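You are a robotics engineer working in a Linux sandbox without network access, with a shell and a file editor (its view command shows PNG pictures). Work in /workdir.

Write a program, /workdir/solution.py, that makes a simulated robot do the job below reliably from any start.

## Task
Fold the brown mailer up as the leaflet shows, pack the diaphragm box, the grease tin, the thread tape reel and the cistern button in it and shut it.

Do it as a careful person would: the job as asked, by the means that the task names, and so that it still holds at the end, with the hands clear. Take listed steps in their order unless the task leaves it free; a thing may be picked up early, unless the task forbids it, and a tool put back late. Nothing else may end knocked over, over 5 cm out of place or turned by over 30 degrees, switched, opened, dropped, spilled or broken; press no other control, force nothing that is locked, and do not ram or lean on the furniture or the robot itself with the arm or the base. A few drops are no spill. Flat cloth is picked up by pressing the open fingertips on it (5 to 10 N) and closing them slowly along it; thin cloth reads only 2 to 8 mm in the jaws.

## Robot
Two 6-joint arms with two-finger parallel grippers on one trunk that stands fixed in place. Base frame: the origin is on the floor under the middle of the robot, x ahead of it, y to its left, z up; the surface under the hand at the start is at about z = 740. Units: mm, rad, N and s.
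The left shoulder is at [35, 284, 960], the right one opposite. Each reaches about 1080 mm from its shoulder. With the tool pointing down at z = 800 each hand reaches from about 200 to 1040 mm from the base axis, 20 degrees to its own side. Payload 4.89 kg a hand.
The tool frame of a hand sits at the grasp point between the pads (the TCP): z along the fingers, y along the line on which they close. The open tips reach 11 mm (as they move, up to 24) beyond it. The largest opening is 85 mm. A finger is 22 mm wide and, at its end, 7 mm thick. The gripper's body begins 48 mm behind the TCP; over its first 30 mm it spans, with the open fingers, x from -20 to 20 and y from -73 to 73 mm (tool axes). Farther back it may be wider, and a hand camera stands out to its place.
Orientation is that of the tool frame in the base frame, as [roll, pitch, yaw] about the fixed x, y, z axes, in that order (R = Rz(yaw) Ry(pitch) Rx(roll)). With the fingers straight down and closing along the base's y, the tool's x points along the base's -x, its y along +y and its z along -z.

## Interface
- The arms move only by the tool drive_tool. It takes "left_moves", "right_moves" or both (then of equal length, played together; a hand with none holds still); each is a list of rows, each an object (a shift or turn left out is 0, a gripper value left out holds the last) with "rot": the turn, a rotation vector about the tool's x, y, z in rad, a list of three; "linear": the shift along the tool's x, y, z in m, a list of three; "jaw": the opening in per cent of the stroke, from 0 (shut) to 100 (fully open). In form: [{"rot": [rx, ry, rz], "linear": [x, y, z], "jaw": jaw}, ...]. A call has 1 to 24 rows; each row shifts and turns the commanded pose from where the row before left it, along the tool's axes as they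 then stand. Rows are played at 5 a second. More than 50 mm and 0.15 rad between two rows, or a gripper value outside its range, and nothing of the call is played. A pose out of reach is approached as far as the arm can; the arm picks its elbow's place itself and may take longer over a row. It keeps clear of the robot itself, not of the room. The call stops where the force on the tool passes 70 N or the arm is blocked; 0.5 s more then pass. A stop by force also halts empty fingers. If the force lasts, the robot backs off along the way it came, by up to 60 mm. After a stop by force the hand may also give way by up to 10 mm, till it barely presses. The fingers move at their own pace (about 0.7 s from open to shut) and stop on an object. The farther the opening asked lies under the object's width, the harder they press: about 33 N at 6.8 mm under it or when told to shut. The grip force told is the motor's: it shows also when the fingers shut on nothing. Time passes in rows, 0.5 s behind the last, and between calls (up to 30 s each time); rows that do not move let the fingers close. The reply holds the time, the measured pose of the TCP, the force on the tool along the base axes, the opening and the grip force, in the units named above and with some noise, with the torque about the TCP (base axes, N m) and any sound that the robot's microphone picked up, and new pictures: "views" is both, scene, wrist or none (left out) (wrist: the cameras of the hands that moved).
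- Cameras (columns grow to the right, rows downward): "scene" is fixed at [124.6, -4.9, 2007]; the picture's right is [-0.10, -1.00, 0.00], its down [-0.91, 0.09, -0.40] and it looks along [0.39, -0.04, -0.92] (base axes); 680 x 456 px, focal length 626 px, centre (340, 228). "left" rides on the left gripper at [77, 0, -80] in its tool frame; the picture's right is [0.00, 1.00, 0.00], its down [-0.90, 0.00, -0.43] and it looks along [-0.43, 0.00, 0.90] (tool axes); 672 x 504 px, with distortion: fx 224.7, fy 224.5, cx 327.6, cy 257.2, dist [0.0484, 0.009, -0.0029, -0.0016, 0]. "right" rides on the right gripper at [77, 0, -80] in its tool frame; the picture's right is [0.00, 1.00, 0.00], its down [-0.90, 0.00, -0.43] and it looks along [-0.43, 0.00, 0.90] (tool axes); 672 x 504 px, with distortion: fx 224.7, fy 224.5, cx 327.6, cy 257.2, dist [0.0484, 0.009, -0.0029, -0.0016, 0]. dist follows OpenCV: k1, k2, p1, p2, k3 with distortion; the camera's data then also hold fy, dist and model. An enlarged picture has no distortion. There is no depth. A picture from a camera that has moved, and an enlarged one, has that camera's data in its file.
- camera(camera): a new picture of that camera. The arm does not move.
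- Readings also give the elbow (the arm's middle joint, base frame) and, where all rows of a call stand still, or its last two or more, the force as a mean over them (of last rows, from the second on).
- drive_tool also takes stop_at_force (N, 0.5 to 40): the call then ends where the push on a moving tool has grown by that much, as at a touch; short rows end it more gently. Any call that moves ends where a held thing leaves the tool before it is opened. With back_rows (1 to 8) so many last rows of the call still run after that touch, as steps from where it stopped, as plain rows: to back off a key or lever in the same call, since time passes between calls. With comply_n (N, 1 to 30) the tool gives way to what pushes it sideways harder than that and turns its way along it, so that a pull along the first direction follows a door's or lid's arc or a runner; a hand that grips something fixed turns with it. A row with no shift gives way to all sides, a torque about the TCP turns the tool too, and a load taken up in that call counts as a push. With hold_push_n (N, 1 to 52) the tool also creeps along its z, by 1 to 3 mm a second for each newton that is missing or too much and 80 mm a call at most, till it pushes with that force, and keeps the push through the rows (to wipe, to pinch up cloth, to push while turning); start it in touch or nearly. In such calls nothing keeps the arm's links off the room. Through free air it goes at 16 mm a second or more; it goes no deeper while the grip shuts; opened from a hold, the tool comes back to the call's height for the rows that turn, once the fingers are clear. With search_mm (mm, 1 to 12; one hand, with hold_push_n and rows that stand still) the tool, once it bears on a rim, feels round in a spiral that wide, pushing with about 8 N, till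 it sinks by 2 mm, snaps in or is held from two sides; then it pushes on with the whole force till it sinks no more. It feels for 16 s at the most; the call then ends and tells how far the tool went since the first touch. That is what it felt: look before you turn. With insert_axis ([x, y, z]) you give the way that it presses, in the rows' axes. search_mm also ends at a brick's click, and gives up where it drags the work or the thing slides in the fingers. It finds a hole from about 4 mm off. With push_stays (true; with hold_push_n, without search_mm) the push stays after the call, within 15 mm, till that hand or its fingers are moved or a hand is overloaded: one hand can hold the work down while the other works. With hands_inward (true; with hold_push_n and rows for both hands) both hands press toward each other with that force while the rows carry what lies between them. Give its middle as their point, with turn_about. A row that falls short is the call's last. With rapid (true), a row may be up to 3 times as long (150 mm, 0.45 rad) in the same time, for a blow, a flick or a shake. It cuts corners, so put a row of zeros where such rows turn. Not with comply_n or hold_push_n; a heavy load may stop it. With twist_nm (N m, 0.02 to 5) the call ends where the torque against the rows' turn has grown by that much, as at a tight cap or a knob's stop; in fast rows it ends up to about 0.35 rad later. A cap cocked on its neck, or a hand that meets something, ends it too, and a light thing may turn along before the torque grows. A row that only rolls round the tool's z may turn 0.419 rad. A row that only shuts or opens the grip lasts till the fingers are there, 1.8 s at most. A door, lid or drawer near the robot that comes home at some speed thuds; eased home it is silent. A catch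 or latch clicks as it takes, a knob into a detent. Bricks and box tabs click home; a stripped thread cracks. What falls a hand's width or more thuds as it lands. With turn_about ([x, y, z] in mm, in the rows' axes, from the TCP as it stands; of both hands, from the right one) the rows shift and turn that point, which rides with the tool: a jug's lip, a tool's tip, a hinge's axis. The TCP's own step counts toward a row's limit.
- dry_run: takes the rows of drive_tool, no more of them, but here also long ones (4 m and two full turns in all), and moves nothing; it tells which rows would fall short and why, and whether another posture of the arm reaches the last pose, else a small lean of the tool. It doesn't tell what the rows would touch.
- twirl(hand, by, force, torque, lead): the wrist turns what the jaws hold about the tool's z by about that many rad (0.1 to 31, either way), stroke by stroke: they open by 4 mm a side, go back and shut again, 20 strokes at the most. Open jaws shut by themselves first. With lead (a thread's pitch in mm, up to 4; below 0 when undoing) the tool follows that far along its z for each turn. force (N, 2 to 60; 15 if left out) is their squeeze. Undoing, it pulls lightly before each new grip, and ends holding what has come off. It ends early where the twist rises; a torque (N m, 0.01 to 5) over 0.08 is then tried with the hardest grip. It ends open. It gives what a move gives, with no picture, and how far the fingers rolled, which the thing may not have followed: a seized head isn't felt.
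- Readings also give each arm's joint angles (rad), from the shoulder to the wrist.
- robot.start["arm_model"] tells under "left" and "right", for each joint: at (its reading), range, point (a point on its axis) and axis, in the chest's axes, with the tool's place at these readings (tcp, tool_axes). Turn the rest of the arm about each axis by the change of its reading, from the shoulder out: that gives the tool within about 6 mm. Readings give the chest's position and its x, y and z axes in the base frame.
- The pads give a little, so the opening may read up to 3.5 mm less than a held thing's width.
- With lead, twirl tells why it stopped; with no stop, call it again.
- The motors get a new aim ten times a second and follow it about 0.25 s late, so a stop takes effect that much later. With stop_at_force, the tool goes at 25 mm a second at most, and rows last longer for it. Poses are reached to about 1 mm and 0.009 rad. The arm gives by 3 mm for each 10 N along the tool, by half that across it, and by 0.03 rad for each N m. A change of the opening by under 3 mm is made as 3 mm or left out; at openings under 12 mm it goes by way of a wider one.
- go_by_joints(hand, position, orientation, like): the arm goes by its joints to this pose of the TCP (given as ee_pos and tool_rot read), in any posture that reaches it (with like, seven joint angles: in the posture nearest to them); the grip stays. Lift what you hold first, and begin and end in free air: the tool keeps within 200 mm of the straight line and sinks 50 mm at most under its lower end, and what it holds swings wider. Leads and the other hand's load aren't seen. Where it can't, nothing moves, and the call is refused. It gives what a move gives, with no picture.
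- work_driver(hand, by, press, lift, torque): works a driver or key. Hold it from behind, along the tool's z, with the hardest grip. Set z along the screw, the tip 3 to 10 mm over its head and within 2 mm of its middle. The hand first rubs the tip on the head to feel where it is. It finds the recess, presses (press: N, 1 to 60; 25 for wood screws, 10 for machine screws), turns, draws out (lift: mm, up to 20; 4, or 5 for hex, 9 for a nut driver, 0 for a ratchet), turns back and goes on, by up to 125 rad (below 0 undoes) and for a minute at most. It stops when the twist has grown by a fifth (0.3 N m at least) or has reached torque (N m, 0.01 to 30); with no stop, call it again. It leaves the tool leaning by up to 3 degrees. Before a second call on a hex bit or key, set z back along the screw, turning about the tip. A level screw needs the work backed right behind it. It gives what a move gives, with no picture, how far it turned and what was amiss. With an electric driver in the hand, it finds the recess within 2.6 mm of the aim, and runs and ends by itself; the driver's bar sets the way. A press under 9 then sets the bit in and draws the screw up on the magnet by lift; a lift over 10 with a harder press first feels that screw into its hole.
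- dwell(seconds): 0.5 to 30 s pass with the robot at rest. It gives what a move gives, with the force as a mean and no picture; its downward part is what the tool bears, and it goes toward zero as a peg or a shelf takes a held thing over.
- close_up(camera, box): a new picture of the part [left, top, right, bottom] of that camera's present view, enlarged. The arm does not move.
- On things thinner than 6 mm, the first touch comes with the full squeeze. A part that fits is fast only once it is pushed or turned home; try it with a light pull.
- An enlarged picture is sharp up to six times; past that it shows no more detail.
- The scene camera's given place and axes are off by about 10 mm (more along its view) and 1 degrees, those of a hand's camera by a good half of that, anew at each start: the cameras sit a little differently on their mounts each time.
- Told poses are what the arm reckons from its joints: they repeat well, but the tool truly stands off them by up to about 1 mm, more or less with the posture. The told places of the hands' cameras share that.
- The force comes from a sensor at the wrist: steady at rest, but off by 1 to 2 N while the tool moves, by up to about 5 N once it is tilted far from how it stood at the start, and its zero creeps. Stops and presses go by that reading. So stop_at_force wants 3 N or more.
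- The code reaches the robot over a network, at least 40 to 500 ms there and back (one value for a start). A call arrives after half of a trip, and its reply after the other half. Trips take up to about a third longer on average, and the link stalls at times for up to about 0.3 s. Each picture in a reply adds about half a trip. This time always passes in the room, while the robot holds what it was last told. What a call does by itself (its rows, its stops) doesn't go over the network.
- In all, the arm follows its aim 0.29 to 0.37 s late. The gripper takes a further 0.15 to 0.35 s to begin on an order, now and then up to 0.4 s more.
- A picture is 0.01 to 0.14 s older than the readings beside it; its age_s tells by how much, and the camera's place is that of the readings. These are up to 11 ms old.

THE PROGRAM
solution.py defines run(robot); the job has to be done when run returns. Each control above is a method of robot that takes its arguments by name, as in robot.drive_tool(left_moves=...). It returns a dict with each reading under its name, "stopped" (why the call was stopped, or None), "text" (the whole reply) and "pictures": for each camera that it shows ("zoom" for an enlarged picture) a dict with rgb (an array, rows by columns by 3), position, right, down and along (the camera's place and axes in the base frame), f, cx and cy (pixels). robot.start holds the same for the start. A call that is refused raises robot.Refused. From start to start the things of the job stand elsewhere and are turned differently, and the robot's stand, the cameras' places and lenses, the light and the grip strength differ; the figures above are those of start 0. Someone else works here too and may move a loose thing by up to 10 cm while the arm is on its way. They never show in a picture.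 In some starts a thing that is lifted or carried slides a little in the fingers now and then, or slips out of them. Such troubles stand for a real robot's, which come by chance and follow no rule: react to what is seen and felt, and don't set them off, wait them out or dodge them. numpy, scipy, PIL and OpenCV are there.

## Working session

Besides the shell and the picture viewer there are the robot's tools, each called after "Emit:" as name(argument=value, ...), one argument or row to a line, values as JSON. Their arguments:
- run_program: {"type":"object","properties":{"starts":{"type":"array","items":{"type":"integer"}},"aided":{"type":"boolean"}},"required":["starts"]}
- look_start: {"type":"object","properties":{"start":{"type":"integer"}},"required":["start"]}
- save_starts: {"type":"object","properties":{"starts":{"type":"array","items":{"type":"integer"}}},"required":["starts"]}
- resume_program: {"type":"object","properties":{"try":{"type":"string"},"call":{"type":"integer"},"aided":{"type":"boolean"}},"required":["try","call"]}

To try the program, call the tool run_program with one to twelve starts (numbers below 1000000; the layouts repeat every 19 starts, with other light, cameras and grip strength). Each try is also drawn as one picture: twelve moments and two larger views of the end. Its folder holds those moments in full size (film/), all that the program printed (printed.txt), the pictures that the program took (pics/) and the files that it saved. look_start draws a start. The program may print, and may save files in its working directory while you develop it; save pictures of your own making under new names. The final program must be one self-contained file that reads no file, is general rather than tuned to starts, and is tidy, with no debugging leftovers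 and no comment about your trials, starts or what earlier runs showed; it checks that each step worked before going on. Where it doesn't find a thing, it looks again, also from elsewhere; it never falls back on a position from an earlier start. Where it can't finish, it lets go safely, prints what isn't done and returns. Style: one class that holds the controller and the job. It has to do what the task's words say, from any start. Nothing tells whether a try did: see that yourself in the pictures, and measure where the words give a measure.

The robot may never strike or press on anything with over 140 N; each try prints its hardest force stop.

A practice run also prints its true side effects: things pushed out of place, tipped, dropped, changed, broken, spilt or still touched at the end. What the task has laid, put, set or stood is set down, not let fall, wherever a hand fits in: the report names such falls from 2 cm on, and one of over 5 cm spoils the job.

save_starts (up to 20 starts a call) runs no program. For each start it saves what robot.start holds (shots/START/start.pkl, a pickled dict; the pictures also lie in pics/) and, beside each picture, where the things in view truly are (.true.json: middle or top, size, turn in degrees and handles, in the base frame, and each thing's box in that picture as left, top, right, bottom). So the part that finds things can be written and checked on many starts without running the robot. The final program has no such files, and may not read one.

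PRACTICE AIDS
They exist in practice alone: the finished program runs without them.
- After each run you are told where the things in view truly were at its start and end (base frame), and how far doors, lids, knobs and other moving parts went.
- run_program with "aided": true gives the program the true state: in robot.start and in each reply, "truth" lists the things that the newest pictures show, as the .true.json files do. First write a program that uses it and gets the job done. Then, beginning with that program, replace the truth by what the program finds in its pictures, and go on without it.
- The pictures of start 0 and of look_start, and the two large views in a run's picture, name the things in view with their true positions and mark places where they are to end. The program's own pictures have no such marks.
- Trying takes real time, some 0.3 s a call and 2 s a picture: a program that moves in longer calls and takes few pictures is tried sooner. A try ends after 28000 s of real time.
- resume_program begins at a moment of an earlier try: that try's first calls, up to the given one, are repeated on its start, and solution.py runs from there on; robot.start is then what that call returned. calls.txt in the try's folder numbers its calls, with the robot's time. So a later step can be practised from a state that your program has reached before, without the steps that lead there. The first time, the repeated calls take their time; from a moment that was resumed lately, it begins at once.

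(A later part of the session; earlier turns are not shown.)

```bash
cd /workdir; ls dev; wc -l dev/main.py; cat dev/mk.sh
```

```text
aid.py
askew.py
data.py
drop.py
e1.py
e10.py
e11.py
e12.py
e13.py
e2.py
e3.py
e4.py
e5.py
e6.py
e7.py
e8.py
e9.py
edge0.py
fold.py
fold_run36.py
geom.py
ghost.py
kin.py
lib0.py
loc.py
main.py
main_038.py
main_039.py
main_041.py
main_042.py
main_044.py
main_047.py
main_048.py
main_052.py
main_055.py
mk.sh
mot.py
obs.py
part2.py
reach.py
res.py
sheet.py
sim.py
t0.py
t1.py
t2.py
t3.py
tail.py
topdown.py
v1.py
v2.py
v3.py
v4.py
vis.py
vtest.py
1261 dev/main.py
#!/bin/bash
cd /workdir; if [ "$1" = final ]; then cp dev/main.py solution.py; else cat dev/main.py dev/tail.py $@ > solution.py; fi; python3 -c "import solution"
```

```bash
cd /workdir; sed -n 1,430p dev/main.py
```

```text
"""Folds the brown mailer, packs the four things into it and shuts it.

Lengths are in mm and angles in degrees. The table's frame has x to the robot's right, y ahead and z up
from the table top. The mailer's frame sits in the middle of its base with y toward the lid; the mailer
is folded at the table's front edge, where both frames are parallel and a finger can get under the card.
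"""
import math
import re
from itertools import product

import cv2
import numpy as np
from scipy.spatial.transform import Rotation as Rot


def vec(*values):
    return np.array(values, float)


def unit(v):
    return v / np.linalg.norm(v)


def sin(angle):
    return math.sin(math.radians(angle))


def cos(angle):
    return math.cos(math.radians(angle))


def wrap(angle):
    return (angle + 180) % 360 - 180


def turn(axis, angle):
    return Rot.from_rotvec(axis * math.radians(angle)).as_matrix()


def oblong(x0, x1, y0, y1):
    return [(x0, y0), (x1, y0), (x1, y1), (x0, y1)]


X, Y, Z = np.eye(3)
HANDS = ('left', 'right')
SIDES = (-1, 1)
TABLE_ORIGIN, TABLE_AXES = vec(0, 0, 740), turn(Z, -90)
SHOULDERS = {'left': vec(-420, 60, 220), 'right': vec(420, 60, 220)}
WORK_X, OVER_EDGE = -50., 56.5

BOX, TIN, REEL, BUTTON = 'diaphragm box', 'grease tin', 'thread tape reel', 'cistern button'
WIDTH = {BOX: 44, TIN: 45, REEL: 52, BUTTON: 50}
HEIGHT = {BOX: 19, TIN: 19, REEL: 17, BUTTON: 19}
OUTLINE_LEVEL = {BOX: 19, TIN: 18, REEL: 15, BUTTON: 15}
BOX_LENGTH = 56
STACKS = {BOX: (-36, None), TIN: (-36, BOX), REEL: (33, None), BUTTON: (33, REEL)}
PACKING_LEAN = 12

CARD = 3.
MIDDLE = vec(0, 75, 0)
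EAR = [(89.8, 59.6), (138, 59.6), (141.8, 63.5), (141.8, 86), (117, 100.5), (89.8, 102.5)]
WING = [(81.9, 106.5), (88, 107.8), (94, 111.2), (100.8, 117.8), (107.5, 127), (114, 138.5), (120.5, 152),
        (120.5, 193), (81.9, 207)]
LINING = [(148.1, 53.5), (193.5, 51), (195.8, 39), (195.8, 20), (193.7, 17)]
FLAP = [(77, 214), (77, 233.5), (75.5, 242), (71.2, 248.5), (64, 253.8), (55.8, 255.4)]


def blank_panels():
    """The panels of the flat blank: the panel each hangs on, a point of its crease, its axis and its outline."""
    panels = {'base': (None, 0 * X, X, oblong(-93.3, 93.3, -56.5, 56.5)),
              'front': ('base', -56.5 * Y, -X, oblong(-89.8, 89.8, -104.4, -56.5)),
              'back': ('base', 56.5 * Y, X, oblong(-89.8, 89.8, 56.5, 104.4)),
              'lid': ('back', 104.4 * Y, X, oblong(-81.9, 81.9, 104.4, 214)),
              'flap': ('lid', 214 * Y, X, FLAP + [(-x, y) for x, y in FLAP[::-1]])}
    for hand, side in zip(HANDS, SIDES):
        for name, parent, crease, outline in (
                ('front ear', 'front', 89.8, [(x, -y) for x, y in EAR]),
                ('back ear', 'back', 89.8, EAR),
                ('wing', 'lid', 81.9, WING),
                ('wall', 'base', 93.3, oblong(93.3, 141.3, -58, 58)),
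                ('top', hand + ' wall', 141.3, oblong(141.3, 148.1, -53.7, 53.7)),
                ('lining', hand + ' top', 148.1, LINING + [(x, -y) for x, y in LINING[::-1]])):
            panels[f'{hand} {name}'] = parent, side * crease * X, -side * Y, [(side * x, y) for x, y in outline]
    return {name: (parent, crease + CARD / 2 * Z, axis, np.c_[outline, np.zeros(len(outline))])
            for name, (parent, crease, axis, outline) in panels.items()}


def rim_points():
    """Points along all panel edges: their panel, place, direction along the edge and way out of the panel."""
    rows = []
    for index, (_, _, _, outline) in enumerate(PANELS.values()):
        for a, b in zip(outline, np.roll(outline, -1, 0)):
            along, count = unit(b - a), round((np.linalg.norm(b - a) - 3) / 6)
            out = np.cross(along, Z) * np.sign(np.cross(along, Z) @ (a - outline.mean(0)))
            rows += [(index, *((a + b) / 2 + along * 6 * (k - (count - 1) / 2)), *along, *out) for k in range(count)]
    rows = np.array(rows)
    return rows[:, 0].astype(int), rows[:, 1:4], rows[:, 4:7], rows[:, 7:]


PANELS = blank_panels()
RIM = rim_points()


def panel_frames(shape):
    """Origin and axes of each panel for a shape: the mailer's x, y and yaw, and each panel's fold angle."""
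    frames = {'base': (vec(shape['x'], shape['y'], 0), turn(Z, shape['yaw']))}
    for name, (parent, crease, axis, _) in list(PANELS.items())[1:]:
        (p, R), fold = frames[parent], turn(axis, shape[name])
        frames[name] = p + R @ (crease - fold @ crease), R @ fold
    return frames


def placed(shape, panel, points):
    """Where points of the flat blank, each on its panel, are on the table."""
    p, R = map(np.array, zip(*panel_frames(shape).values()))
    return p[panel] + np.einsum('nij,nj->ni', R[panel], points)


def attitude(spin=0., side=0., back=0.):
    """Tool axes: fingers down and camera in front, then spun about z and leant toward +x and +y."""
    return turn(X, -back) @ turn(Y, side) @ turn(Z, spin) @ np.array([[0, -1, 0], [-1, 0, 0], [0, 0, -1.]])


def tip_length(width):
    """How far the fingertips reach beyond the TCP at this opening."""
    return math.sqrt(57.5 ** 2 - (width / 2 - 5.7) ** 2) - 33


def against(point, normal, R):
    """Tip place at which the outermost corner of the shut fingers touches a face at point."""
    return np.asarray(point, float) + normal * (11 * abs(normal @ R[:, 0]) + 7.5 * abs(normal @ R[:, 1]))


def spare_reach(hand, tip, R):
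    """How much farther the arm could stretch than this pose on the table needs."""
    wrist = tip - 266 * R[:, 2] - SHOULDERS[hand]
    return 900 - math.sqrt(max(0, wrist @ wrist - 133 ** 2))


def drawn_in(hand, tip, R):
    while spare_reach(hand, tip, R) < 15:
        tip = tip + 10 * unit((SHOULDERS[hand] - tip) * (1, 1, 0))
    return tip


def sample(image, pixels):
    flat = pixels.reshape(-1, 1, 2).astype(np.float32)
    parts = [cv2.remap(image, part, None, cv2.INTER_LINEAR) for part in np.split(flat, range(30000, len(flat), 30000))]
    return np.concatenate(parts).reshape(pixels.shape[:-1] + image.shape[2:])


def correlate(image, template):
    return cv2.filter2D(np.float32(image), -1, np.float32(template), borderType=cv2.BORDER_CONSTANT)


class MailerPacker:
    def __init__(self, robot):
        self.robot = robot
        self.now = robot.start
        self.aim = {hand: self.measured(hand) for hand in HANDS}
        self.jaw = {hand: min(85., self.now[hand + '_grip_width']) for hand in HANDS}
        self.origin, self.axes = 0 * Z, np.eye(3)
        self.mounts = {hand: np.zeros(6) for hand in HANDS}
        self.casts = {hand: [] for hand in HANDS}
        self.carrying = None
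        self.pinning = None
        self.clicks = 0
        self.edge = None
        self.shape = None
        self.things = {}

    # ---------------------------------------------------------------- moving

    def measured(self, hand):
        R = Rot.from_euler('xyz', self.now[hand + '_tool_rot']).as_matrix()
        return TABLE_AXES.T @ (self.now[hand + '_ee_pos'] - TABLE_ORIGIN), TABLE_AXES.T @ R

    def lag(self, hand):
        return np.linalg.norm(self.measured(hand)[0] - self.aim[hand][0])

    def realign(self, hand):
        """Rows are relative, so their small errors add up; this takes a free hand to the pose that it should have."""
        p, R = self.aim[hand]
        try:
            self.now = self.robot.go_by_joints(hand=hand, position=(TABLE_ORIGIN + TABLE_AXES @ p).tolist(),
                                               orientation=Rot.from_matrix(TABLE_AXES @ R).as_euler('xyz').tolist(),
                                               like=list(self.now[hand + '_joint angles']))
        except self.robot.Refused:
            self.aim[hand] = self.measured(hand)

    def use_table_frame(self):
        self.origin, self.axes = 0 * Z, np.eye(3)

    def use_mailer_frame(self):
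        self.origin, self.axes = panel_frames(self.shape)['base']

    def tip(self, hand):
        """The middle between the fingertips and the tool's axes, as commanded, in the frame in use."""
        p, R = self.aim[hand]
        return self.axes.T @ (p + R[:, 2] * tip_length(self.jaw[hand]) - self.origin), self.axes.T @ R

    def play(self, steps, **options):
        """One drive call through the given (TCP, axes, opening) of each hand; tells why it stopped."""
        moves = {hand + '_moves': [] for hand in steps}
        for hand, poses in steps.items():
            for (p0, R0, width0), (p, R, width) in zip([self.aim[hand] + (self.jaw[hand],), *poses], poses):
                row = {'linear': (R0.T @ (p - p0) / 1000).tolist(), 'rot': Rot.from_matrix(R0.T @ R).as_rotvec().tolist()}
                moves[hand + '_moves'].append(row if width == width0 else {**row, 'jaw': width / .85})
        try:
            self.now = self.robot.drive_tool(**moves, **options)
        except self.robot.Refused as error:
            raise RuntimeError(f'the move was refused ({error})') from error
        for hand, poses in steps.items():
            self.aim[hand], self.jaw[hand] = poses[-1][:2], poses[-1][2]
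        self.clicks += self.now['text'].count('click')
        stopped = self.now['stopped'] or re.search(r'out of reach.*|$', self.now['text']).group()
        if stopped:
            self.aim.update({hand: self.measured(hand) for hand in HANDS
                             if hand in steps or np.linalg.norm(self.now[hand + '_force']) < 12 and self.lag(hand) > 2.5})
        return stopped

    def move(self, left=None, right=None, speed=200., rate=40., **options):
        """Follows paths of (tip, axes or None[, opening]), two of them in step; False if ended by a touch."""
        paths = {hand: path for hand, path in zip(HANDS, (left, right)) if path}
        at = {hand: self.tip(hand) + (self.jaw[hand],) for hand in paths}
        steps, total = {hand: [] for hand in paths}, 0
        for index in range(max(map(len, paths.values()))):
            goals, count = {}, 1
            for hand, path in paths.items():
                (p0, R0, width0), (p, R, *width) = at[hand], path[min(index, len(path) - 1)]
                goals[hand] = np.asarray(p, float), R0 if R is None else R, width[0] if width else width0
                way, angle = np.linalg.norm(p - p0), Rot.from_matrix(R0.T @ goals[hand][1]).magnitude()
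                count = max(count, 5 * way / speed, (way + 25 * angle) / 36, 5 * math.degrees(angle) / rate)
            count = math.ceil(count - 1e-6)
            for hand, (p, R, width) in goals.items():
                p0, R0, width0 = at[hand]
                spin = Rot.from_matrix(R0.T @ R).as_rotvec()
                for k in np.arange(1, count + 1) / count:
                    axes = self.axes @ R0 @ Rot.from_rotvec(spin * k).as_matrix()
                    length = tip_length(width0) * (1 - k) + tip_length(width) * k
                    steps[hand].append((self.origin + self.axes @ (p0 + (p - p0) * k) - axes[:, 2] * length, axes, width))
            at.update(goals)
            total += count
        done, resting = 0, {hand: [self.aim[hand] + (self.jaw[hand],)] for hand in HANDS if hand not in paths}
        while done < total:
            stopped = self.play({hand: poses[done:done + 24] for hand, poses in steps.items()}, **options)
            if not stopped:
                done += 24
                continue
            done += int(re.search(r'row (\d+)|$', stopped).group(1) or 1) - 1
            if 'left the tool' in stopped:
                if self.carrying:
                    raise RuntimeError(stopped)
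            elif 'out of reach' in stopped:
                if any(np.linalg.norm(poses[done][0] - self.aim[hand][0]) > 8 for hand, poses in steps.items()):
                    raise RuntimeError(stopped)
                done += 1
            elif 'stop_at_force' in options:
                return False
            else:
                raise RuntimeError(stopped)
            if resting:
                self.play(resting)
        return True

    def go(self, hand, *path, **options):
        return self.move(**{hand: path}, **options)

    def grip(self, hand, width):
        self.play({hand: [self.aim[hand] + (width,)]})
        return self.now[hand + '_grip_width']

    def wait(self, seconds):
        self.now = self.robot.dwell(seconds=seconds)
        self.clicks += self.now['text'].count('click')

    def press(self, hand, point, force):
        """Lowers the fingertips, which hover over point, till the arm has given enough to press with this force."""
        R, idle, depth = self.tip(hand)[1], self.now[hand + '_force'][2], force / 4.5
        for _ in range(3):
            self.go(hand, (against(point, Z, R) - depth * Z, R), speed=35)
            felt = self.now[hand + '_force'][2] - idle
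            if felt > .88 * force:
                break
            depth = min(force / 1.4, depth + (force - felt) / max(2.4, felt / depth))

    def pin(self, hand, point, force):
        self.pinning = hand
        self.press(hand, point, force)

    def unpin(self, hand):
        x, y, _ = self.tip(hand)[0]
        self.go(hand, ((x, y, 15), None), ((x, y - 12, 100), None))

    def hover(self, poses):
        """Takes both shut hands to (tip, axes) poses over the table, drawn in as far as their reach needs."""
        self.use_table_frame()
        paths = []
        for hand, (tip, R) in zip(HANDS, poses):
            here, held = self.tip(hand)
            here[2] = max(here[2], tip[2] - 40)
            paths.append([(drawn_in(hand, here, held), held), (drawn_in(hand, tip, R), R, 0)])
        self.move(*paths)

    def withdraw(self):
        """Sets down what is carried and draws the hands back along their fingers, the one that pins the card last."""
        self.use_table_frame()
        for hand in sorted(HANDS, key=lambda hand: hand == self.pinning):
            for _ in range(2):
                try:
                    self.let_go(hand)
                    break
                except RuntimeError as error:
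                    print(f'Drawing the {hand} hand back:', error)

    def let_go(self, hand):
        if self.carrying == hand:
            if self.now[hand + '_grip_width'] > 30:
                self.go(hand, (self.tip(hand)[0] * (1, 1, 0) + 3 * Z, None), speed=25, stop_at_force=4)
            self.carrying = None
        width = self.now[hand + '_grip_width']
        if 1.5 < width < 60:
            self.grip(hand, width + 16)
        tip, R = self.tip(hand)
        if tip[2] < 170:
            tip = tip - 70 * R[:, 2]
            self.go(hand, (tip, None), ((tip[0], tip[1], max(tip[2], 170)), None), speed=80)

    def attempt(self, what, action, *arguments):
        """Does an action and tells whether it ran through; if not, the hands are drawn back."""
        try:
            action(*arguments)
        except RuntimeError as error:
            print(f'{what}:', error)
            self.withdraw()
            return False
        return True

    # ---------------------------------------------------------------- seeing

    def white(self, hand, colours):
        """The tint of the grey table among a picture's colours; it is the commonest in most pictures of a camera."""
        tints = ((colours + 1) / (colours[:, 1:2] + 1))[colours[:, 1] >= .6 * np.median(colours[:, 1])]
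        warmth = np.log(tints[:, 0] / tints[:, 2])
        counts, bounds = np.histogram(warmth, 50, (-1, 1))
        self.casts[hand].append(bounds[counts.argmax() + 1] - .02)
        off = abs(warmth - np.median(self.casts[hand]))
        return np.median(tints[off < off.min() + .22], 0)

    def prepare(self, hand, picture, width):
        """A hand camera's picture, white-balanced, with its card colour and the part that the fingers leave free."""
        free = np.zeros(picture['rgb'].shape[:2], np.float32)
        free[3:-3, 3:-3] = 1
        if width < 5:
            finger = [(0, 255), (40, 255), (70, 312), (370, 504), (0, 504)]
        else:
            finger = [(0, 350), (.85 * width, 350), (.8 * width, 262), (150, 262), (170, 315), (370, 400), (370, 504), (0, 504)]
        for side in SIDES:
            cv2.fillPoly(free, [np.int32(np.multiply(finger, (side, 1)) + (picture['cx'], 0))], 0)
        rgb = cv2.GaussianBlur(picture['rgb'].astype(np.float32), (0, 0), .7)
        rgb /= self.white(hand, rgb[free > 0])
        brown = rgb[..., 0] - rgb[..., 2]
        return dict(picture, hand=hand, rgb=rgb, free=free, brown=brown, card=brown / (rgb[..., 0] + 15),
                    position=TABLE_AXES.T @ (picture['position'] - TABLE_ORIGIN),
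                    axes=np.array([picture[key] for key in ('right', 'down', 'along')]) @ TABLE_AXES)

    def look(self, *hands):
        self.play({hand: [self.aim[hand] + (self.jaw[hand],)] for hand in hands}, views='wrist')
        views = [self.prepare(hand, self.now['pictures'][hand], self.jaw[hand]) for hand in hands]
        for hand in hands:
            if self.lag(hand) > 1.4:
                self.realign(hand)
        return views

    def look_from(self, centre, x, y, z, spin=0, side=0, back=0):
        """Pictures from both hands, which stand at mirrored poses about centre."""
        self.hover([(centre + (s * x, y, z), attitude(s * spin, s * side, back)) for s in SIDES])
        return self.look(*HANDS)

    def project(self, view, points, mounts=None):
        mount = (mounts or self.mounts)[view['hand']]
        local = ((points - view['position']) @ view['axes'].T - mount[:3]) @ Rot.from_rotvec(np.radians(mount[3:])).as_matrix()
        depth = np.maximum(local[..., 2], .2 * np.hypot(local[..., 0], local[..., 1]) + 1)
        x, y = local[..., 0] / depth, local[..., 1] / depth
        k1, k2, p1, p2, k3 = view['dist']
        r2 = x * x + y * y
        gain = 1 + r2 * (k1 + r2 * (k2 + r2 * k3))
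        return np.stack([view['cx'] + view['f'] * (x * gain + 2 * p1 * x * y + p2 * (r2 + 2 * x * x)),
                         view['cy'] + view['fy'] * (y * gain + p1 * (r2 + 2 * y * y) + 2 * p2 * x * y)], -1)

    def lay_out(self, views, image_of, xs, ys, z):
        """An image of each view laid out on a level grid, and where each view sees that grid."""
        grid = np.stack(np.broadcast_arrays(xs[:, None], ys, z), -1)
        pixels = [self.project(view, grid) for view in views]
        return (np.array([sample(image_of(view), p) for view, p in zip(views, pixels)]),
                np.array([sample(view['free'], p) > .99 for view, p in zip(views, pixels)]))

    def silhouette(self, view, shape):
        mask = np.zeros(view['free'].shape, np.uint8)
        for (p, R), (_, _, _, outline) in zip(panel_frames(shape).values(), PANELS.values()):
            corners = self.project(view, p + np.vstack([outline, outline + CARD * Z]) @ R.T)
            cv2.fillConvexPoly(mask, cv2.convexHull(np.int32(16 * np.clip(corners, -2000, 2000))), 1, shift=4)
        return mask

    def scan(self, views, shape, ranges):
        """Tries the values of each (quantity or quantities, values) in turn and keeps what covers the card best."""
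        votes = [np.clip(view['card'] * 20 - 3.5, -1, 1) * view['free'] for view in views]
        for names, values in ranges:
            trials = [{**shape, **dict(zip(np.ravel(names), np.ravel(value).astype(float)))} for value in values]
            scores = [sum(cv2.mean(vote * self.silhouette(view, trial))[0] for view, vote in zip(views, votes))
                      - 1e-6 * sum(abs(trial[name] - shape[name]) for name in np.ravel(names)) for trial in trials]
            shape = trials[int(np.argmax(scores))]
        return shape

    def match_rim(self, view, shape, reach):
        """Looks for the card's border within reach pixels of each point of the expected silhouette."""
        panel, point, along, out = RIM
        low, high, ahead, beyond = (self.project(view, placed(shape, panel, point + step))
                                    for step in (0, CARD * Z, along, out + CARD / 2 * Z))
        normal = (ahead - low)[:, ::-1] * (1, -1)
        normal /= np.linalg.norm(normal, axis=1, keepdims=True) + 1e-9
        normal *= np.where(np.sum(normal * (beyond - (low + high) / 2), 1) < 0, -1, 1)[:, None]
        upper = np.sum(normal * (high - low), 1, keepdims=True) > 0
        pixel = np.where(upper, high, low)
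        steps = np.arange(-reach - 3, reach + 3.1, .5)
        line = pixel[:, None] + steps[:, None] * normal[:, None]
        mask = np.float32(self.silhouette(view, shape))
        keep = (sample(mask, pixel + 3 * normal) + sample(mask, pixel + 6 * normal) == 0) & (sample(view['free'], line).min(1) > .99)
        brown, card = sample(view['brown'], line), sample(view['card'], line)
        drop = (brown[:, 4:-8] - brown[:, 8:-4]) * (card[:, :-12] > .2) * (card[:, 12:] < .14)
```

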